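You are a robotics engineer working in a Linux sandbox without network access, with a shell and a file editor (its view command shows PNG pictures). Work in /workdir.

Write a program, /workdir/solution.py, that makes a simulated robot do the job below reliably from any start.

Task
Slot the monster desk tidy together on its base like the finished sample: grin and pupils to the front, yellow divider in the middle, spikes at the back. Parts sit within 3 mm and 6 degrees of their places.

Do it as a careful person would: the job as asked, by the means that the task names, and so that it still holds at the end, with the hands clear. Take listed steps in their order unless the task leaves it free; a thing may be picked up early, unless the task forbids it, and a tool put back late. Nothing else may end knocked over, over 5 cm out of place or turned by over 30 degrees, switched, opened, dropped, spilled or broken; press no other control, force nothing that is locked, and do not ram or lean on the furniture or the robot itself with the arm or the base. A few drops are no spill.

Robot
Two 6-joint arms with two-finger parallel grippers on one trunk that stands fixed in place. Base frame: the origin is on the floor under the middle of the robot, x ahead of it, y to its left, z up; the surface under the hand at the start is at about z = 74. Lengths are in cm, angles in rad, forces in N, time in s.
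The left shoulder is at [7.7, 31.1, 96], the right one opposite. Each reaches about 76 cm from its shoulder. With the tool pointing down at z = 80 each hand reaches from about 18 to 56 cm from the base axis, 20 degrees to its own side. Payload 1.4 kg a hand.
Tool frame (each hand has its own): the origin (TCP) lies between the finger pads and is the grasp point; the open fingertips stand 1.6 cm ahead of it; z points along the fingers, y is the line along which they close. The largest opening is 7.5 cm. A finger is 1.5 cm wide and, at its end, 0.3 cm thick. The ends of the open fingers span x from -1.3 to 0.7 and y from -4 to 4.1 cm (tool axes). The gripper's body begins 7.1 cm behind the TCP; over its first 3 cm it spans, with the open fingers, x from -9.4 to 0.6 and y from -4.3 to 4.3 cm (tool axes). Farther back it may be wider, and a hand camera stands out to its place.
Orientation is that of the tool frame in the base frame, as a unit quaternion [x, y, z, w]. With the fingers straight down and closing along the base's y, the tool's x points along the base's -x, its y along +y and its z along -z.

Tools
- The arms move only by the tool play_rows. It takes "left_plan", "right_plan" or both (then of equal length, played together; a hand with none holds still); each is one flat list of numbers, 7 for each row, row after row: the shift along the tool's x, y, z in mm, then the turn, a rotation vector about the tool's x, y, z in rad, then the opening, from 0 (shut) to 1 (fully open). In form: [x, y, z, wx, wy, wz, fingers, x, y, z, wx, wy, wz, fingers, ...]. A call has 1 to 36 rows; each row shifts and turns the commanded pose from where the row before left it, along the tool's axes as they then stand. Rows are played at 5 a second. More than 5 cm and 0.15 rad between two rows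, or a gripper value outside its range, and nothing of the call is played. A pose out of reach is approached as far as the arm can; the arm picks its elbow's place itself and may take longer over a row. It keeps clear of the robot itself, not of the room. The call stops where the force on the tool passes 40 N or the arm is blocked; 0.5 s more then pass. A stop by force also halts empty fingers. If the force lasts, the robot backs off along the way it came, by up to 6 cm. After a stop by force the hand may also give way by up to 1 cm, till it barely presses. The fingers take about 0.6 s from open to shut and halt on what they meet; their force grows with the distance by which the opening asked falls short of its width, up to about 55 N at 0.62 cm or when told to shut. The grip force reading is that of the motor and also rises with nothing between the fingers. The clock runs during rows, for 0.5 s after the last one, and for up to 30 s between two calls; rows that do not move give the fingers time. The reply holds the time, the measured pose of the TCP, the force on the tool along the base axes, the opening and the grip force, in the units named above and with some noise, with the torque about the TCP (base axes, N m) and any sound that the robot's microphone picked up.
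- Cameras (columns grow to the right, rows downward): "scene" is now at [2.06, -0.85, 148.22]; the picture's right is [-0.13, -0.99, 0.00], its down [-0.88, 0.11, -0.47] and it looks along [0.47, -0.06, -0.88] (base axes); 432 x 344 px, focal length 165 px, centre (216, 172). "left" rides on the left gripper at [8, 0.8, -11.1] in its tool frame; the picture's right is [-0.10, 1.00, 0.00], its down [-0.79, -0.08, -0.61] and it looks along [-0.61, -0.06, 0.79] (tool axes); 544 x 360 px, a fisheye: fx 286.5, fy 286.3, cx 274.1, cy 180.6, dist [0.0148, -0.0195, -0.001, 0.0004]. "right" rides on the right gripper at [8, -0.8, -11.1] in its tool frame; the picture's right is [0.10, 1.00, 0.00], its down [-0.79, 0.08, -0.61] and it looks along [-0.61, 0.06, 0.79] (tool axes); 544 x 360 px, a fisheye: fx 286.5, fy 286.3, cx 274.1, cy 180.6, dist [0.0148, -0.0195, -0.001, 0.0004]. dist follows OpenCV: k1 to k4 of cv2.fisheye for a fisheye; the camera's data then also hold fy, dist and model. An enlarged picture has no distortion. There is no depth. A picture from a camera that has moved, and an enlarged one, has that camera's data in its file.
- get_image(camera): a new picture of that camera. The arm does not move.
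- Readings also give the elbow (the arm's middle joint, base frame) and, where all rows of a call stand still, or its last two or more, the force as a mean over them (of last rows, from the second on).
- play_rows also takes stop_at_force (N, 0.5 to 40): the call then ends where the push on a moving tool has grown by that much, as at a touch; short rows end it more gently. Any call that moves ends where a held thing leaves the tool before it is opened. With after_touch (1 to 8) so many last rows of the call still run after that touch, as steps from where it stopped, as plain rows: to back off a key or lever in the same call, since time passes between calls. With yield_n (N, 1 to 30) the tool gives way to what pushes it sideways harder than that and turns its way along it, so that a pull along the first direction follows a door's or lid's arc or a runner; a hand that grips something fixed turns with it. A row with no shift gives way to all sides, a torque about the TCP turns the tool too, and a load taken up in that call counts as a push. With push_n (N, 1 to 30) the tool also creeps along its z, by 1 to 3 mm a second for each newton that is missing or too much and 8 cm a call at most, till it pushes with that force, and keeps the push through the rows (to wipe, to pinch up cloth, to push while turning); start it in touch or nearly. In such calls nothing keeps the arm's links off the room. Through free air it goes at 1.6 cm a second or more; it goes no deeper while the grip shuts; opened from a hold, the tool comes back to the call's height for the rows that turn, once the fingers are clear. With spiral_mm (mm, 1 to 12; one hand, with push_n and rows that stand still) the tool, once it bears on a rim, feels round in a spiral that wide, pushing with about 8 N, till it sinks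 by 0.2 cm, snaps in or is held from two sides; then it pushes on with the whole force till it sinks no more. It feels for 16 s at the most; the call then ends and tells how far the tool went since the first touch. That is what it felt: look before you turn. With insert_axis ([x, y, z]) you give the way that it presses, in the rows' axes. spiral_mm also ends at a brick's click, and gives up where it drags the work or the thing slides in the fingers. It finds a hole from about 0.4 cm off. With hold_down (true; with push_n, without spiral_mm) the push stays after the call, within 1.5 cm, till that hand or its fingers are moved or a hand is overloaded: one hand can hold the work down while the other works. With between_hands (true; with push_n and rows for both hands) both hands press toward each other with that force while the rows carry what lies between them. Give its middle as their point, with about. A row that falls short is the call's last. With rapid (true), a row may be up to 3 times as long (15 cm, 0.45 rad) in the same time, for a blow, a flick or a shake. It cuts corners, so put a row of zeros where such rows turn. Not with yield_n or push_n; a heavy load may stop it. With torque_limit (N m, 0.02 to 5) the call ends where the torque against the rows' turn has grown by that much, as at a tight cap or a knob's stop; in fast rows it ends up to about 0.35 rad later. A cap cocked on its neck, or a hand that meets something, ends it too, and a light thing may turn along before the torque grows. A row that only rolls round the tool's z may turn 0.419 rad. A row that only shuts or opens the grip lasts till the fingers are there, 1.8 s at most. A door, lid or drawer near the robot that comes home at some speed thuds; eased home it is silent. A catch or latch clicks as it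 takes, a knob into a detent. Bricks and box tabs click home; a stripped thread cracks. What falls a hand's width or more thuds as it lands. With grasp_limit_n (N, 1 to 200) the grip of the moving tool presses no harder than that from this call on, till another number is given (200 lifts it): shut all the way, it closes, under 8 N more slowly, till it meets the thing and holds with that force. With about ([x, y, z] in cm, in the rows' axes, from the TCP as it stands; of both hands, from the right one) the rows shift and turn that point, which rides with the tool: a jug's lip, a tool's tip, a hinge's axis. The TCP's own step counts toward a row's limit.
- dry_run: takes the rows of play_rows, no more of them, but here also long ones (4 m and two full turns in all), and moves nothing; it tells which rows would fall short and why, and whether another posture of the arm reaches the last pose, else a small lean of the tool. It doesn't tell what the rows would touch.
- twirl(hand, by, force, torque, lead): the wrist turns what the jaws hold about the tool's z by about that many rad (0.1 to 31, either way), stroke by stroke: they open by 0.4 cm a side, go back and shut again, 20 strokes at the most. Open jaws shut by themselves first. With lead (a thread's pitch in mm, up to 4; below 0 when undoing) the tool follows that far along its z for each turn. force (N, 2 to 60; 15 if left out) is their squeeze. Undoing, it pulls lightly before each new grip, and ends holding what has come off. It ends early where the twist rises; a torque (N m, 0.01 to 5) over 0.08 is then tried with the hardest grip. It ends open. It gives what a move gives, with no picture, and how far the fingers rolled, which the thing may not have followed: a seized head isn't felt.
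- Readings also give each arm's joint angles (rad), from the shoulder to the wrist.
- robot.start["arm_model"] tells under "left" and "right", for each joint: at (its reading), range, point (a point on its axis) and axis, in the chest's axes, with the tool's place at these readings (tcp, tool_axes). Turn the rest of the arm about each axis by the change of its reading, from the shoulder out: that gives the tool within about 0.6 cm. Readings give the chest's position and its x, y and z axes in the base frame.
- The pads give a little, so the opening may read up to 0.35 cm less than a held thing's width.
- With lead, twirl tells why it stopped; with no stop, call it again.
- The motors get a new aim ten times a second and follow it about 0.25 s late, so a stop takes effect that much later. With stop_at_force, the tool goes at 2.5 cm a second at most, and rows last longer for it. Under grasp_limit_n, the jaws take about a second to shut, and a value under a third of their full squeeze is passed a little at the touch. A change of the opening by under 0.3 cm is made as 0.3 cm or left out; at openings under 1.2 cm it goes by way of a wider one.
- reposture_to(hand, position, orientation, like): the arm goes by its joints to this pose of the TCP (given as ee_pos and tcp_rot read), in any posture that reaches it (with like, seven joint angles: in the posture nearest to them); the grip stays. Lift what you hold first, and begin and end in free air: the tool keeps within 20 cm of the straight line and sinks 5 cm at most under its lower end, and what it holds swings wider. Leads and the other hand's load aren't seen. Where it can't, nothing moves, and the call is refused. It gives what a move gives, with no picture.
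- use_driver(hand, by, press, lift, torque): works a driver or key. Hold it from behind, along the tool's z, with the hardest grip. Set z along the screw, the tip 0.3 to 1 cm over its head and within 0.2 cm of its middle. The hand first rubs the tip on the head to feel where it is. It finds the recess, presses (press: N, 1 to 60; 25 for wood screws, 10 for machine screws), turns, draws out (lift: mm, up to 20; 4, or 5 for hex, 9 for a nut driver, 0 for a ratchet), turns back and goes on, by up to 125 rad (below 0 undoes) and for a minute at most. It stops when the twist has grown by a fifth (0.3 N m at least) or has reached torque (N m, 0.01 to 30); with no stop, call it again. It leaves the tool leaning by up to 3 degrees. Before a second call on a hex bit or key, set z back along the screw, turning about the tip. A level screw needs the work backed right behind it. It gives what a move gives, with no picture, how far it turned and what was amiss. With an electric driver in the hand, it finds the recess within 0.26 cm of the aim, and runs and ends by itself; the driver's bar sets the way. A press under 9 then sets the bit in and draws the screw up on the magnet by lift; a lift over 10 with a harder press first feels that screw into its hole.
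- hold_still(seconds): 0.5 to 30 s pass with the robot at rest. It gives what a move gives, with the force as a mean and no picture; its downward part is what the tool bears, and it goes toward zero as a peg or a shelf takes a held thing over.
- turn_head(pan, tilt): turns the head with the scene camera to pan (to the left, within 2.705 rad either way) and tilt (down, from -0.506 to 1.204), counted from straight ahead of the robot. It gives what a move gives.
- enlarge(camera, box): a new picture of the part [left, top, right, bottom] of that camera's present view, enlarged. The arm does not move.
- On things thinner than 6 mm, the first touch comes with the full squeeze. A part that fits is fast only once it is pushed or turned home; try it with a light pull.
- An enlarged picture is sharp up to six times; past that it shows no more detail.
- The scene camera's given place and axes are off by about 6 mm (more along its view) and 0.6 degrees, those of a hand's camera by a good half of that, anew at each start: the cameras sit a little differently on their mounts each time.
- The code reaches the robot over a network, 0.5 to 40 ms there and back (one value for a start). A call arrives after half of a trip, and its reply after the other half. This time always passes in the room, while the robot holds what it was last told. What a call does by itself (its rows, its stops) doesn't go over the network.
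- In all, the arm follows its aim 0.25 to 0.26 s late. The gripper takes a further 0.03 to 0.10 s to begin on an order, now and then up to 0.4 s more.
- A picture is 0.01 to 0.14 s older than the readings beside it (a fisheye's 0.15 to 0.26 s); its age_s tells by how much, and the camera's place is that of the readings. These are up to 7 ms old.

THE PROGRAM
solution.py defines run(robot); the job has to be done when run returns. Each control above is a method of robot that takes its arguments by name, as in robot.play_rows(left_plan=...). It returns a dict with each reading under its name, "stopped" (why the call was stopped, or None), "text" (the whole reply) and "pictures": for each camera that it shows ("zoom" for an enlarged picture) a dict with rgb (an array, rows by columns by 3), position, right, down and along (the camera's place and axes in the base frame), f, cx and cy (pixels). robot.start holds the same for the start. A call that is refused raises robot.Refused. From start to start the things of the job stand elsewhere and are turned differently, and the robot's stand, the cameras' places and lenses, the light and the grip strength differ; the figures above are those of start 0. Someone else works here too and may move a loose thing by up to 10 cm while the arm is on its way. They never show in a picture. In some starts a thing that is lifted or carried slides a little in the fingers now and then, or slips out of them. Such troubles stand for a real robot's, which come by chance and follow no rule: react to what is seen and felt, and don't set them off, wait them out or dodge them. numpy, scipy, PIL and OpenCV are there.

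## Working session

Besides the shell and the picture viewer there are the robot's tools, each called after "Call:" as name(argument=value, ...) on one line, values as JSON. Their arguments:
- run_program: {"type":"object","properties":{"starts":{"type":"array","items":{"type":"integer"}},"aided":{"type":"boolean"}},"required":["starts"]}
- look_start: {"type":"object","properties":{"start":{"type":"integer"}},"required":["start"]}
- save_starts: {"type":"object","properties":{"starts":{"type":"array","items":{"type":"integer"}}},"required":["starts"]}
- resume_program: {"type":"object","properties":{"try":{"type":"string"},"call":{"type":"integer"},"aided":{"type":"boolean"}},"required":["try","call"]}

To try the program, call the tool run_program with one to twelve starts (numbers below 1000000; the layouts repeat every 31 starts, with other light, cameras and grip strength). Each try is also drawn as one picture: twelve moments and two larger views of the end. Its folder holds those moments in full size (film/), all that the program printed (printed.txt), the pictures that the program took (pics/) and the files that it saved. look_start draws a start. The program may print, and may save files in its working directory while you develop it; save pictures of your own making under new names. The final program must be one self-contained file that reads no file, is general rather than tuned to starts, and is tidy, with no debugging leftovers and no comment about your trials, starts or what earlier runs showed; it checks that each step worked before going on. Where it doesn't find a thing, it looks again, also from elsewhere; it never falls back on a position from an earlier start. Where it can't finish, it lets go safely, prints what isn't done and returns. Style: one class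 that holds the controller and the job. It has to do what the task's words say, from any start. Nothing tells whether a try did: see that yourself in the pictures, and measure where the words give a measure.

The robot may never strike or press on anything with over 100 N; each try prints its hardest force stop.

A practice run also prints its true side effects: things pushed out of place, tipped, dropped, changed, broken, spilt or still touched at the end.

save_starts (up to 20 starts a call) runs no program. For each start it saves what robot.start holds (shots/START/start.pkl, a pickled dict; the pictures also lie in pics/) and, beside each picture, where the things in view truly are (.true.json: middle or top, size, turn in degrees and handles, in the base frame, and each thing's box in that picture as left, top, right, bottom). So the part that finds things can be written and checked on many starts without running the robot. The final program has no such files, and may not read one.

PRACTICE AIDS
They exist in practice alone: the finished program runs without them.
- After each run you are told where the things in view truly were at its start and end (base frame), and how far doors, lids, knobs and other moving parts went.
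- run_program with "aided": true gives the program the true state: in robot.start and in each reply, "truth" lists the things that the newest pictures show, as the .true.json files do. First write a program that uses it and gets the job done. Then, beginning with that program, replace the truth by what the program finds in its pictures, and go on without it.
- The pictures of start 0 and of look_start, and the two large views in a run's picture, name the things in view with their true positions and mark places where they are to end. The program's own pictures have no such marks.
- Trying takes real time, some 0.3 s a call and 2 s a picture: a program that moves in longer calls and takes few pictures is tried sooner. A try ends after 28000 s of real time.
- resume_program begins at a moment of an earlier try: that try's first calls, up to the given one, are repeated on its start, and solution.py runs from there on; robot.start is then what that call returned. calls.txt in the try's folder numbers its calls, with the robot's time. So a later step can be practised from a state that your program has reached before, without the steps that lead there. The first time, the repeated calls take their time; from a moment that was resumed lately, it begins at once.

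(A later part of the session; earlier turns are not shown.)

```bash
cd /workdir; cat src/20_class.py src/30_vision.py
```

```text
class Trouble(Exception):
    """A step did not work out."""


class DeskTidyJob:
    """The controller and the job."""

    def __init__(self, robot):
        self.robot, self.readings = robot, {}
        self.random = np.random.default_rng(0)
        self.cast = {camera: np.ones(3) for camera in (*HANDS, "scene")}
        self.estimate, self.covariance = np.zeros(0), np.zeros((0, 0))
        self.head_slot = self.allot(HEAD_DOUBT)
        self.arms = {hand: Record(slot=self.allot(ARM_DOUBT), angles=None, gripper=Record(
            kind="gripper", holder=hand, anchor=np.eye(4), slot=None)) for hand in HANDS}
        self.bodies, self.base, self.board = [], None, None
        self.setbacks, self.calibrated = 0, False
        self.read(robot.start)
        for hand, arm in self.arms.items():
            arm.lens = robot.start["pictures"][hand]
            arm.mount = inverse(arm.reading) @ self.camera_pose(arm.lens)
            arm.opening = arm.width

    def read(self, reply):
        """Takes in a reply's readings; an arm's errors drift as it moves."""
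        self.readings.update(reply)
        for hand, arm in self.arms.items():
            arm.reading = shift(*self.readings[hand + "_ee_pos"])
            arm.reading[:3, :3] = Rotation.from_quat(self.readings[hand + "_tcp_rot"]).as_matrix()
            angles, arm.width = arm_angles(hand, arm.reading)[0], self.readings[hand + "_grip_width"]
            if arm.angles is not None:
                travel = min(length(angles - arm.angles), 1.0)
                self.loosen(arm.slot, np.full(6, np.sqrt(0.0002 + 0.02 * travel) * DEGREE))
            arm.angles, arm.gripper.shape = angles, gripper_shape(round(max(arm.width, 0), 2))
        self.refresh()
        return reply

    def named(self, *kinds):
        return [body for body in self.bodies if body.kind in kinds]

    def landmarks(self):
        return self.named("base", "sample", *PANEL_COLOURS)

    def besides(self, body):
        return [other for other in self.bodies if other is not body]

    def forget(self, body):
        self.bodies = self.besides(body)

    def load(self, hand):
        return next((body for body in self.bodies if body.holder == hand), None)

    # ---------------------------------------------------------------- the estimate
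    # One Kalman filter holds the errors of the arms, the cameras and the bodies' poses.

    def allot(self, doubts):
        start = len(self.estimate)
        self.estimate = np.r_[self.estimate, np.zeros(len(doubts))]
        self.covariance = block_diag(self.covariance, np.diag(doubts ** 2))
        return np.arange(start, len(self.estimate))

    def loosen(self, slot, doubts):
        self.covariance[slot[:len(doubts)], slot[:len(doubts)]] += doubts ** 2

    def new_body(self, kind):
        return Record(kind=kind, shape=SHAPES[kind], slot=self.allot(np.ones(6)), holder=None,
                      anchor=np.eye(4), pose=np.eye(4))

    def assume(self, body, pose, doubts, holder=None):
        """Starts a body's estimate afresh, standing in the room or riding with a hand."""
        body.holder, body.pose = holder, pose
        body.anchor = inverse(self.tool(holder)) @ pose if holder else pose
        self.estimate[body.slot] = self.covariance[body.slot] = self.covariance[:, body.slot] = 0
        self.loosen(body.slot, doubts)

    def fasten(self, body, pose, doubts):
        """Starts a body's estimate afresh, sharing the errors of the base's."""
        self.assume(body, pose, doubts)
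        rates = np.eye(len(self.estimate))
        rates[body.slot] += adjoint(inverse(pose)) @ self.motion(self.base)
        self.covariance = rates @ self.covariance @ rates.T

    def trunk(self, hand):
        chest = shift(z=SHOULDER[2])
        return chest @ twist(self.estimate[self.arms[hand].slot[6:12]]) @ inverse(chest)

    def tool(self, hand):
        """Where the tool truly is."""
        arm = self.arms[hand]
        return self.trunk(hand) @ arm_chain(hand, arm.angles + self.estimate[arm.slot[:6]])[0]

    def solve(self, hand, tools):
        """The joint readings at which the tool is truly at these poses, and their slack."""
        angles, slack = arm_angles(hand, inverse(self.trunk(hand)) @ tools)
        angles = angles - self.estimate[self.arms[hand].slot[:6]]
        return angles, np.minimum(slack, arm_angles(hand, arm_chain(hand, angles)[0])[1])

    def eyepoint(self, hand):
        """The hand camera's pose in the tool's axes."""
        arm = self.arms[hand]
        return arm.mount @ twist(self.estimate[arm.slot[12:]])

    def refresh(self, view=None, bodies=()):
        """Brings the poses of the bodies and of a view into line with the estimate."""
        tools = {hand: self.tool(hand) for hand in HANDS}
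        for body in (*self.bodies, *bodies, *self.grippers()):
            step = np.eye(4) if body.slot is None else twist(self.estimate[body.slot])
            body.pose = tools.get(body.holder, np.eye(4)) @ body.anchor @ step
        if view and view.holder:
            view.pose = tools[view.holder] @ self.eyepoint(view.holder)
        elif view:
            view.pose = view.anchor @ twist(self.estimate[view.slot])

    def grippers(self):
        return [arm.gripper for arm in self.arms.values()]

    def motion(self, thing):
        """How a body or a camera moves in the room with each of the unknowns."""
        rates = np.zeros((6, len(self.estimate)))
        if thing.holder:
            slot = self.arms[thing.holder].slot
            _, joints, axes = arm_chain(thing.holder, self.arms[thing.holder].angles
                                        + self.estimate[slot[:6]])
            rates[:, slot[:6]] = np.c_[np.cross(joints, axes), axes].T
            rates[:, slot[6:12]] = adjoint(shift(z=SHOULDER[2]))
        if thing.slot is not None:
            rates[:, thing.slot] = adjoint(thing.pose)
        return rates

    def relative_motion(self, body, other):
        return adjoint(inverse(body.pose)) @ (self.motion(body) - self.motion(other))

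    # ---------------------------------------------------------------- pictures

    @staticmethod
    def camera_pose(picture):
        return frame(picture["right"], picture["down"], picture["along"], picture["position"])

    def balance(self, view, camera, image):
        """The picture with its camera's colour cast, as seen on the grey board, taken out."""
        grid = np.stack(np.meshgrid(np.arange(-34, 35, 1.5), np.arange(-12, 13, 1.5), [0.1]), -1)
        points = place(self.board.pose if self.board else WORK_AREA, grid.reshape(-1, 3))
        points = points[self.in_view(view, points)]
        points = points[~self.hidden(points, view.pose[:3, 3], self.bodies + self.grippers())]
        if len(points) > 40:
            colours = self.sample(image, self.project(view, points)[None])[0] + 1
            usable = (colours.max(axis=1) < 245) & (colours.min(axis=1) > 35)
            usable &= colours[:, 2] / colours[:, 0] > np.percentile(colours[:, 2] / colours[:, 0], 20)
            if usable.sum() > 25:
                cast = np.median(unit(colours[usable]), axis=0)
                self.cast[camera] = cast / cast.mean()
        return (image / self.cast[camera]).astype(np.float32)

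    def make_view(self, camera, rgb, focal, centre, pose=None):
        """A white-balanced picture with its camera and a colour class for each pixel."""
        holder = camera if camera in HANDS else None
        view = Record(focal=focal, centre=np.asarray(centre) - 0.5, size=np.array(rgb.shape[1::-1]),
                      distances={}, holder=holder, anchor=pose,
                      slot=self.arms[camera].slot[12:] if holder else self.head_slot)
        self.refresh(view)
        view.image = self.balance(view, camera, cv2.GaussianBlur(np.float32(rgb), (0, 0), 0.8))
        hue, depth, _ = cv2.split(cv2.cvtColor(view.image, cv2.COLOR_RGB2HSV))
        view.label = np.select(
            [(hue > 248) & (hue < 315) & (depth > 0.13), depth < 0.16,
             (hue > 10) & (hue < 33) & (depth > np.where(hue < 23, 0.53, 0.66)),
             (hue > 33) & (hue < 64) & (depth > 0.57),
             (hue > 64) & (hue < 140) & (depth > 0.3), (hue > 15) & (hue < 75)],
            [PURPLE, GREY, ORANGE, YELLOW, GREEN, WOOD], UNKNOWN).astype(np.uint8)
        return view

    @staticmethod
    def project(view, points):
        local = place(inverse(view.pose), points)
        return view.centre + view.focal * local[..., :2] / np.maximum(local[..., 2:], 0.5)

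    def in_view(self, view, points):
        pixels = self.project(view, points)
        return (((pixels > 4) & (pixels < view.size - 5)).all(axis=-1)
                & ((points - view.pose[:3, 3]) @ view.pose[:3, 2] > 3))

    @staticmethod
    def unproject(view, pixels, height):
        """Where the rays through these pixels meet a level plane."""
        flat = (np.asarray(pixels, float) - view.centre) / view.focal
        rays = np.concatenate([flat, np.ones_like(flat[..., :1])], axis=-1) @ view.pose[:3, :3].T
        return view.pose[:3, 3] + rays * (height - view.pose[2, 3]) / np.minimum(rays[..., 2:], -0.1)

    @staticmethod
    def sample(image, pixels, method=cv2.INTER_LINEAR):
        return cv2.remap(image, pixels.astype(np.float32), None, method,
                         borderMode=cv2.BORDER_REPLICATE)

    @staticmethod
    def hidden(points, camera, bodies, colours=None):
        """Which points have a body, or one of their colour, between them and the camera."""
        blocked = np.zeros(len(points), bool)
        for body in bodies:
            back = inverse(body.pose)
            starts = place(back, points)
            rays = place(back, camera) - starts
            nearest = np.clip(dot(body.shape.middle - starts, rays) / dot(rays, rays), 0, 1)
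            near = length(starts + nearest[:, None] * rays - body.shape.middle) < body.shape.radius
            near = np.flatnonzero(near & ~blocked)
            for piece in body.shape.solids if len(near) else ():
                normals, offsets = piece.planes[:, :3], piece.planes[:, 3]
                height = starts[near] @ normals.T + offsets + 0.015
                slope = rays[near] @ normals.T + 1e-12
                enter = np.where(slope < 0, -height / slope, 0).max(axis=1)
                leave = np.where(slope > 0, -height / slope, 1).min(axis=1)
                alike = colours is None or colours[near] == piece.colour
                blocked[near] |= (np.maximum(enter, 0) < np.minimum(leave, 1)) & alike
        return blocked

    def outline(self, view, body, alone=False):
        """The spots of a body's silhouette and dark marks that stand out in the view."""
        edges, camera = body.shape.edges, view.pose[:3, 3]
        sight = unit(place(inverse(body.pose), camera) - edges[:, :3])
        first, second = dot(sight, edges[:, 6:9]), dot(sight, edges[:, 9:12])
        keep = np.where(edges[:, 13] > 0, first > 0.2, first * second < 0)
        edges = edges[keep & (np.abs(dot(sight, edges[:, 3:6])) < 0.98)]
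        edges = edges[self.in_view(view, place(body.pose, edges[:, :3]))]
        screens = [body] + [other for other in self.bodies + self.grippers()
                            if not alone and other is not body and other.kind != "room"]
        edges = edges[~self.hidden(place(body.pose, edges[:, :3]), camera, screens)]
        pixels, normals, _ = self.trace(view, body.pose, edges)
        beyond = self.unproject(view, pixels + 3 * normals, TABLE_Z)
        return edges[(edges[:, 13] > 0) | ~self.hidden(beyond, camera, screens, edges[:, 12])]

    def trace(self, view, pose, edges):
        """The pixels of outline spots, their outward normals and their flow with the pose."""
        pose = inverse(view.pose) @ pose
        local = place(pose, edges[:, :3])
        depth = np.maximum(local[:, 2:], 0.5)
        slopes = pose[:2, :3] - (local[:, :2] / depth)[..., None] * pose[2, :3]
        slopes = slopes * (view.focal / depth)[..., None]
        outward = edges[:, 9:12] + edges[:, 6:9] * (1 - edges[:, 13:])
        normals = unit(dot(slopes, edges[:, None, 3:6]))[:, ::-1] * (1, -1)
        normals *= np.where(dot(normals, dot(slopes, outward[:, None])) < 0, -1, 1)[:, None]
        flow = np.concatenate([slopes, np.cross(edges[:, None, :3], slopes)], axis=-1)
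        return view.centre + view.focal * local[:, :2] / depth, normals, flow

    def find_edges(self, view, edges, pixels, normals, span):
        """How far out along its normal each spot's edge lies, and how clear it is."""
        steps = np.arange(-span - 3, span + 4)
        grid = pixels[:, None] + normals[:, None] * steps[:, None]
        aside = normals[:, None, ::-1] * (1.2, -1.2)
        profile = sum(self.sample(view.image, grid + k * aside) for k in (-1, 0, 1)) / 3
        change = profile[:, 2:] - profile[:, :-2]
        colour, mark = edges[:, 12:13].astype(int), edges[:, 13:] > 0
        repaint = length(change - dot(change, TINTS[colour])[..., None] * TINTS[colour])
        strength = np.where(mark, np.maximum(-change.mean(-1), 0), repaint)
        own = self.sample(view.label, grid, cv2.INTER_NEAREST) == colour
        hue, depth, value = cv2.split(cv2.cvtColor(profile, cv2.COLOR_RGB2HSV))
        pale = own | np.where(depth > 0.2, np.abs(hue - HUES[colour]) < 14, value > GLARE)
        pale |= (colour == GREY) & (depth < 0.3)
        before, here, after = strength[:, 1:-3], strength[:, 2:-2], strength[:, 3:-1]
        inside = pale[:, :-6] | pale[:, 1:-5]
        outside = own[:, 6:] & ~mark & (colour != GREY)
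        clarity = here / (here + 8) * ((here >= before) & (here > after) & (here > 2.5))
        clarity = clarity * np.where(inside, 1, 0.15) * np.where(outside, 0.08, 1)
        clarity *= here / (here.max(axis=1, keepdims=True) + 1e-6) * 0.5 + 0.5
        best = np.argmax(clarity * np.exp(-0.5 * (steps[3:-3] / span) ** 2), axis=1)
        before, here, after, clarity = (values[np.arange(len(best)), best]
                                        for values in (before, here, after, clarity))
        bend = np.minimum(before - 2 * here + after, -1e-6)
        return best - span + np.clip(0.5 * (before - after) / bend, -0.5, 0.5), clarity

    @staticmethod
    def edge_distances(view, colour, mark):
        """For eight directions, each pixel's distance from such an edge facing that way."""
        if (colour, mark) not in view.distances:
            if mark or colour == GREY:
                paint = np.log(view.image[..., 2 - mark] + 20) * (1.6 if mark else 4.0)
            else:
                paint = (view.label == colour).astype(np.float32)
            paint = cv2.GaussianBlur(paint, (0, 0), 1.0)
            slopes = [cv2.Sobel(paint, cv2.CV_32F, *order) for order in ((1, 0), (0, 1))]
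            ridge = cv2.Canny(*((slope * 100).astype(np.int16) for slope in slopes), 50, 90,
                              L2gradient=True) > 0
            facing = np.arctan2(-slopes[1], -slopes[0])
            maps = []
            for way in np.arange(8) * np.pi / 4:
                accord = np.cos(facing - way)
                accord = np.abs(accord) if colour == GREY and not mark else accord
                maps.append(cv2.distanceTransform((~ridge | (accord < 0.83)).astype(np.uint8),
                                                  cv2.DIST_L2, 3))
            view.distances[colour, mark] = np.minimum(maps, 999)
        return view.distances[colour, mark]

    def nearness(self, view, edges, pixels, normals, reach):
        """For sets of pixels, the share of the spots that have a like edge within reach."""
        columns, rows = np.moveaxis(np.clip(pixels + 0.5, 0, view.size - 1).astype(int), -1, 0)
        ways = np.round(np.arctan2(normals[:, 1], normals[:, 0]) * 4 / np.pi).astype(int) % 8
        distance = np.zeros(rows.shape, np.float32)
        for colour, mark in np.unique(edges[:, 12:].astype(int), axis=0):
            mine = (edges[:, 12:] == (colour, mark)).all(axis=1)
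            maps = self.edge_distances(view, GREY if mark else colour, mark)
            distance[:, mine] = maps[ways[mine], rows[:, mine], columns[:, mine]]
        return (1 / (1 + (distance / reach) ** 2)).mean(axis=1)

    def search(self, view, bodies):
        """Shifts the estimate, within its doubt, till the outlines lie near their edges."""
        root, columns = np.linalg.cholesky(self.covariance), []
        for body in bodies:
            edges = self.outline(view, body)
            pixels, normals, flow = self.trace(view, body.pose, edges)
            columns.append((edges, pixels, normals, flow @ self.relative_motion(body, view) @ root))
        columns = [np.concatenate(column) for column in zip(*columns)]
        edges, pixels, normals, flow = (column[::len(column) // 220 + 1] for column in columns)
        if len(edges) < 12:
            return
        rows = (normals[:, None] @ flow)[:, 0]
        sizes, ways = np.linalg.eigh(rows.T @ rows / len(rows))
        sizes, ways = np.sqrt(np.abs(sizes[:-8:-1])) + 1e-6, ways.T[:-8:-1]
        flow, best, spread = flow @ ways.T, np.zeros((1, len(ways))), 1.6 * sizes[0]
        while spread > 2.5:
            trials = best[self.random.integers(len(best), size=900)]
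            trials = trials + self.random.normal(size=trials.shape) * np.minimum(1.4, spread / sizes)
            trials = np.vstack([best, trials])
            moved = pixels + np.moveaxis(flow @ trials.T, -1, 0)
            score = self.nearness(view, edges, moved, normals, max(spread / 2.5, 2.0))
            best = trials[np.argsort(0.004 * dot(trials, trials) - score)[:10]]
            spread *= 0.65
        self.estimate += root @ ways.T @ best[0]
        self.refresh(view, bodies)

    def refine(self, view, bodies, prior):
        """Draws the outlines onto the edges next to them, against the pull of the prior."""
        stiffness = np.linalg.inv(self.covariance)
        for span in (7, 5, 3, 3):
            matches = []
            for body in bodies:
                if span > 3:
                    body.spots, body.support = self.outline(view, body), 0.0
                if len(body.spots) > 5:
                    pixels, normals, _ = self.trace(view, body.pose, body.spots)
                    offsets, clarity = self.find_edges(view, body.spots, pixels, normals, span)
                    matches.append((body, pixels + offsets[:, None] * normals, clarity,
                                    self.relative_motion(body, view)))
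            for scale in (span / 3, span / 5):
                normal, pull = stiffness.copy(), stiffness @ (prior - self.estimate)
                for body, goals, clarity, motion in matches:
                    pixels, normals, flow = self.trace(view, body.pose, body.spots)
                    near = 1.0 + 0.03 * length(flow[:, 0, :3])
                    error, rows = dot(goals - pixels, normals), (normals[:, None] @ flow)[:, 0]
                    weighted = rows.T * clarity / (1 + (error / scale) ** 2)
                    gain = motion.T @ inverse(np.eye(6) + weighted @ rows * MODEL_DOUBT ** 2)
                    normal += gain @ weighted @ rows @ motion
                    pull += gain @ weighted @ error
                    clear = clarity > np.where(body.spots[:, 12] == GREY, 0.35, 0.12)
                    body.support = np.mean((np.abs(error) < near) & clear)
                self.estimate += np.linalg.solve(normal, pull)
                self.refresh(view, bodies)
        spread = np.linalg.inv(normal)
        self.covariance = (spread + spread.T) / 2

    def fit(self, view, bodies):
        """Folds a view of these bodies into the estimate, after a search if that does better.

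        Each body is left with its spots in view and its support, the share that was found.
        """
        before, results = self.snapshot(), []
        for searching in (False, True):
            self.restore(before, view, bodies)
            if searching:
                self.search(view, bodies)
            self.refine(view, bodies, before[0])
            merit = sum(min(len(body.spots), 60) * (body.support - 0.35) for body in bodies)
            results.append((merit, self.snapshot(), [(body.spots, body.support) for body in bodies]))
            if min([body.support for body in bodies if len(body.spots) > 20], default=0) > 0.8:
                break
        _, after, findings = max(results, key=lambda result: result[0])
        self.restore(after, view, bodies)
        for body, finding in zip(bodies, findings):
            body.spots, body.support = finding

    def snapshot(self):
        return self.estimate.copy(), self.covariance.copy()

    def restore(self, snapshot, view, bodies=()):
        self.estimate, self.covariance = (values.copy() for values in snapshot)
        self.refresh(view, bodies)
```

```bash
cd /workdir; cat src/40_survey.py
```

```text
    # ---------------------------------------------------------------- finding things

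    def head_view(self, middle, size):
        """Enlarged head pictures of an area of the table, joined into one view from above."""
        picture = self.read(self.robot.get_image(camera="scene"))["pictures"]["scene"]
        head, (height, width) = self.camera_pose(picture), picture["rgb"].shape[:2]
        lens = Record(pose=head, focal=picture["f"], centre=np.array([picture["cx"], picture["cy"]]))
        above = Record(pose=frame(-Y, -X, -Z, head[:3, 3]), centre=np.zeros(2),
                       focal=MAP_SCALE * (head[2, 3] - BOARD_Z))
        extent = (np.array(size[::-1]) * MAP_SCALE).astype(int)
        above.centre = extent / 2 - self.project(above, [*middle[:2], BOARD_Z])
        grid = np.stack(np.meshgrid(*(np.arange(count) + 0.5 for count in extent)), axis=-1)
        ground = self.unproject(above, grid, BOARD_Z)
        rays = (self.project(lens, ground) - lens.centre) / lens.focal
        mosaic = np.float32(self.sample(picture["rgb"], rays * lens.focal + lens.centre - 0.5))
        tile = np.array([0.54, 0.43]) * lens.focal
        pixels = rays.reshape(-1, 2) * lens.focal + lens.centre
        low, high = np.percentile(pixels, (1, 99), axis=0)
        starts = [np.linspace(a, b - c, int(np.ceil((b - a) / c - 0.1)))
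                  for a, b, c in zip(low, high, tile)]
        for corner in itertools.product(*starts):
            corner = np.clip(corner, 0, (width, height) - tile - 0.01)
            reply = self.robot.enlarge(camera="scene", box=[*corner, *(corner + tile)])
            zoom = self.read(reply)["pictures"]["zoom"]
            spots = rays * zoom["f"] + (zoom["cx"] - 0.5, zoom["cy"] - 0.5)
            covered = ((spots > 0) & (spots < np.array(zoom["rgb"].shape[1::-1]) - 1)).all(axis=-1)
            sharp = self.sample(zoom["rgb"], spots, cv2.INTER_CUBIC)[covered]
            if covered.any():
                mosaic[covered] = sharp * np.median((mosaic[covered] + 1) / (sharp + 1.0))
        return self.make_view("scene", mosaic, above.focal, above.centre, above.pose)

    def covered(self, view, bodies, margin):
        """The pixels that these bodies fill, with a margin in pixels."""
        mask = np.zeros(view.label.shape, np.uint8)
        for body in bodies:
            for piece in body.shape.solids:
                pixels = self.project(view, place(body.pose, piece.corners))
                cv2.fillConvexPoly(mask, cv2.convexHull(np.round(pixels).astype(np.int32)), 1)
        return cv2.dilate(mask, np.ones((2 * margin + 1,) * 2, np.uint8)) > 0

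    def blobs(self, view, mask, height):
        """Where the larger patches of a mask lie if they are at that height, the largest first."""
        mask = cv2.morphologyEx(mask.astype(np.uint8), cv2.MORPH_OPEN, np.ones((3, 3), np.uint8))
        _, _, stats, centres = cv2.connectedComponentsWithStats(mask)
        spots = self.unproject(view, centres[1:], height)
        areas = stats[1:, 4] * ((spots - view.pose[:3, 3]) @ view.pose[:3, 2] / view.focal) ** 2
        return [spots[i] for i in np.argsort(-areas)[:8] if areas[i] > 4]

    def guesses(self, view, body, rests, spot, radius):
        """Scored poses of a body near a spot, one for each way of resting and heading."""
        pixel = length(view.pose[:3, 3] - spot) / view.focal
        pitch = max(radius / 28, 2 * pixel)
        line = np.arange(-radius, radius + pitch / 2, pitch)
        offsets, found = np.stack(np.meshgrid(line, line, [0]), axis=-1).reshape(-1, 3), []
        for rest in rests:
            body.pose = shift(*(spot - place(rest, body.shape.middle))[:2]) @ rest
            edges = self.outline(view, body, alone=radius > 4)
            if len(edges) > 12:
                share, edges = min(1, len(edges) / 30), edges[::len(edges) // 90 + 1]
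                pixels, normals, flow = self.trace(view, body.pose, edges)
                moved = pixels + np.moveaxis(flow[..., :3] @ rest[:3, :3].T @ offsets.T, -1, 0)
                score = self.nearness(view, edges, moved, normals, max(2.0, pitch / pixel))
                found.append((share * score.max(), shift(*offsets[score.argmax()]) @ body.pose))
        return found

    def best_fit(self, view, body, poses, doubts, least=0.0, favour=0.0):
        """Fits a body from each pose in turn and keeps the fit that the view bears out best.

        The first pose may be favoured by some support.
        """
        before, anchor, results = self.snapshot(), body.anchor, []
        for pose in poses:
            self.assume(body, pose, doubts(pose))
            self.fit(view, [body])
            merit = (body.support - 0.35 + favour * (not results)) * np.sqrt(len(body.spots))
            results.append((merit, body.support, pose, self.snapshot()))
            self.restore(before, view)
        merit, support, pose, after = max(results, key=lambda result: result[0], default=[0] * 4)
        found = support >= least and merit >= 1.5
        body.anchor, body.support = pose if found else anchor, support
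        self.restore(after if found else before, view, [body])
        return found

    def discover(self, view, body, guesses, doubts, trials=4, least=0.5):
        """Adds a body to what is known if one of the best guesses at its pose proves right."""
        poses = [pose for _, pose in sorted(guesses, key=lambda guess: -guess[0])[:trials]]
        found = self.best_fit(view, body, poses, doubts, least)
        self.bodies += [body] * bool(found)
        return found

    @staticmethod
    def headings(rest, step, end=360):
        return [turn(Z * (angle - 90) * DEGREE) @ rest for angle in np.arange(0, end, step)]

    @staticmethod
    def resting(cm, degrees, sink=0.03, lean=0.3):
        """The doubts of a thing that rests on something level, as a function of its pose."""
        return lambda pose: np.kron(np.eye(2), np.abs(pose[:3, :3].T)) @ doubt(
            (cm, cm, sink), (lean, lean, degrees))

    def find_set_up(self, view):
        """Finds the sample, the panels in their stands, the base and the board."""
        upright, known = shift(z=BOARD_Z), [body.kind for body in self.bodies]
        colours = {"sample": ORANGE, **PANEL_COLOURS}
        for kind in ("sample", "side", "side", "spiked", "divider", "face"):
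            if kind in known:
                known.remove(kind)
                continue
            body = self.new_body(kind)
            free = ~self.covered(view, self.landmarks(), 3)
            rests = self.headings(upright, 10, 360 if kind in ("sample", "face") else 180)
            spots = self.blobs(view, (view.label == colours[kind]) & free, BOARD_Z + 5)[:3]
            guesses = [guess for spot in spots for guess in self.guesses(
                view, body, rests, spot, 10 if kind == "sample" else 5)]
            if self.discover(view, body, guesses, self.resting(0.6, 5)) and kind != "sample":
                stand = self.new_body("stand")
                self.assume(stand, body.pose, doubt(0.1, 0.5))
                self.bodies.append(stand)
        if self.bodies and not self.base:
            base = self.new_body("base")
            spot = np.mean([body.pose[:3, 3] for body in self.bodies], axis=0)
            rests = self.headings(turn(-Z * np.pi / 2) @ upright, 10, 180)
            guesses = self.guesses(view, base, rests, spot, 22)
            if self.discover(view, base, guesses, self.resting(0.8, 5, 0.01, 0.05)):
                self.base, self.board = base, self.new_body("board")
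                self.assume(self.board, base.pose, doubt((1.5, 1.5, 0.01), (0.02, 0.02, 0.5)))
                self.bodies.append(self.board)
                self.fit(view, self.landmarks())
                self.fit(view, [self.board])
                self.bodies.append(Record(kind="room", shape=SHAPES["room"], holder=None, slot=None,
                                          anchor=self.board.pose, pose=self.board.pose))

    def follow_base(self, view):
        """Finds the base again, with all that stands on it, should it have been moved."""
        before = self.snapshot()
        for cm, bodies in itertools.product((0.02, 1.5, 5, 5, 5), (self.assembly(), [self.base])):
            self.jostle(cm, 3 * cm)
            self.fit(view, bodies)
            if self.base.support > 0.5:
                return
            self.restore(before, view)
        raise Trouble("the base is not to be seen")

    def white_spots(self, view, known, scale):
        """Where pale patches lie that are small in every direction, the likeliest first."""
        blue, free = view.image[..., 2], np.float32(~known)
        nearby, share = (cv2.blur(image, (int(4 * scale),) * 2) for image in (blue * free, free))
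        blue = np.where(known, nearby / (share + 1e-3), blue)
        bar = np.eye(int(4.2 * scale) | 1, dtype=np.uint8)
        level = np.ones((1, int(5.5 * scale) | 1), np.uint8)
        ground = np.max([cv2.morphologyEx(blue, cv2.MORPH_OPEN, way)
                         for way in (bar, bar[::-1], level, level.T)], axis=0)
        contrast = (blue + 20) / (ground + 20) - 1
        white = np.uint8((view.label == GREY) & (contrast > 0.06) & ~known)
        white = cv2.morphologyEx(white, cv2.MORPH_OPEN, np.ones((int(0.5 * scale) + 1,) * 2, np.uint8))
        _, patches, stats, centres = cv2.connectedComponentsWithStats(white)
        found = [(contrast[patches == i].mean() * min(area / 5, 1), i)
                 for i, area in enumerate(stats[:, 4] / scale ** 2) if i and 1 < area < 30]
        return [self.unproject(view, centres[i], BOARD_Z + 1.2) for _, i in sorted(found, reverse=True)]

    def hints(self, view, kind):
        """Spots near the board at which the view shows what may be an unknown part of this kind."""
        scale = view.focal * max(-view.pose[2, 2], 0.3) / (view.pose[2, 3] - BOARD_Z)
        if kind == "eye":
            known = self.landmarks() + self.named("eye") + self.grippers()
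            spots = self.white_spots(view, self.covered(view, known, int(0.7 * scale)), scale)
        else:
            known = self.covered(view, self.named("sample", kind), int(0.7 * scale))
            spots = self.blobs(view, (view.label == PANEL_COLOURS[kind]) & ~known, BOARD_Z + 2)
        return [spot for spot in spots
                if (np.abs(place(inverse(self.board.pose), spot)) < (54, 24, 9)).all()]

    def floor_heights(self, spot, margin):
        """The heights of the surfaces within a margin of a spot."""
        outside = (np.abs(place(inverse(self.board.pose), spot)) - self.board.shape.high)[:2].max()
        return [height for height, there in ((BOARD_Z, outside < margin), (TABLE_Z, outside > -margin))
                if there]

    @staticmethod
    def lowest(body, pose):
        return place(pose, np.vstack([piece.corners for piece in body.shape.solids]))[:, 2].min()

    def grounded(self, body, pose, height):
        """The pose, raised or lowered till the body touches a level surface."""
        return shift(z=height - self.lowest(body, pose)) @ pose

    def pupil_seen(self, view, eye):
        """Turns an eye's estimate so that its pupil is where the view shows it, if it does."""
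        facing = unit(place(inverse(eye.pose), view.pose[:3, 3]) - EYE_MIDDLE * Z)[1]
        ring = np.array([(np.cos(a), 0, np.sin(a)) for a in np.arange(12) * np.pi / 6])
        middle = np.array([0, np.sign(facing) * EYE_THICKNESS / 2, 1.44])
        points = place(eye.pose, middle + np.vstack([0.45 * ring, 1.05 * ring]))
        if abs(facing) < 0.3 or self.hidden(points, view.pose[:3, 3], self.bodies + self.grippers()).sum() > 6:
            return False
        inner, outer = self.sample(view.image, self.project(view, points).reshape(2, -1, 2))[..., 1]
        if (np.mean(inner < 0.9 * outer) > 0.6) != (facing < 0):
            self.assume(eye, eye.pose @ HALF_TURN, doubt(0.1, 2), eye.holder)
        return True

    def find_flat(self, view, eye):
        """Tries an eye at every roll on its rim, which only its small flat gives away."""
        floor = self.lowest(eye, eye.pose)
        sight, poses = unit(place(eye.pose, EYE_MIDDLE * Z) - view.pose[:3, 3]), []
        for angle in np.arange(20) * np.pi / 10:
            pose = eye.pose @ turn(Y * angle, EYE_MIDDLE * Z)
            poses.append(shift(*sight * (floor - self.lowest(eye, pose)) / min(sight[2], -0.3)) @ pose)
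        self.best_fit(view, eye, poses, lambda pose: doubt(0.15, (2, 5, 2)), favour=0.04)

    def make_out(self, view, kind, spot):
        """A so far unknown part of this kind that a close view of a spot shows, or None."""
        ways, radius, doubts = ((EYE_RESTS, 1.6, self.resting(0.3, 8, 0.05, 1.5)) if kind == "eye"
                                else (PANEL_RESTS, 3.9, self.resting(0.7, 8, 0.7, 8)))
        body, spots, guesses = self.new_body(kind), self.hints(view, kind)[:2], []
        if kind == "eye" and all(length((spot - hint)[:2]) > 1 for hint in spots):
            spots.append(spot)
        for spot in spots:
            rests = [self.grounded(body, pose, height) for height in self.floor_heights(spot, 1.5)
                     for way in ways for pose in self.headings(way, 15)]
            guesses += self.guesses(view, body, rests, spot, radius)
        return body if self.discover(view, body, guesses, doubts, 12, 0.6) else None

    def look_for(self, kind, spots):
        """Looks closely at one spot after another till no part of this kind is missing."""
        box = SHAPES[kind].radius * block((-1, 1), (-1, 1), (0, 0.3)).corners
        for spot in spots:
            if not self.missing(kind):
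                break
            if all(length(body.pose[:3, 3] - spot) > 3.5 for body in self.named(kind)):
                view = self.view_of(spot + 0.6 * box, [(-0.5, 0, 1)], 300)
                self.observe(view)
                body = self.make_out(view, kind, spot)
                if body:
                    self.examine(body)

    def missing(self, kind):
        return len(self.named(kind)) < sum(name == kind for name, _ in SEATS.values())

    def examine(self, body):
        """Looks at a panel from two sides, or an eye in the face; what is not there is forgotten."""
        self.unsettle(body, 0.15, 2.0)
        seen = False
        for axis in (1,) if body.kind == "eye" else (1, 0):
            way = body.pose[:3, axis]
            view = self.view_of(place(body.pose, body.shape.box.corners), [Z + way, Z - way])
            if self.observe(view, body) and body.kind == "eye":
                self.find_flat(view, body)
            seen |= body.support > 0.55 and (body.kind != "eye" or self.pupil_seen(view, body))
        if not seen:
            self.forget(body)

    def review(self, view):
        """Folds a view in and examines each part that it does not bear out."""
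        self.observe(view)
        for body in [body for body in self.named("eye", *PANEL_COLOURS)
                     if not body.holder and len(body.spots) > 20 and body.support < 0.5]:
            self.examine(body)

    def view_of(self, points, towards, least=200):
        """Brings a hand's camera to where it sees these points, and takes a picture."""
        for hand in sorted(HANDS, key=lambda hand: (bool(self.load(hand)), -HANDS[hand] * points[0, 1])):
            self.park(OTHER[hand])
            path = self.way_to_view(hand, points, towards, (20, 25, 33, 44))
            if path is not None:
                self.move(hand, path)
                return self.hand_view(hand, points, least)
        raise Trouble("no camera can be brought to look")
```

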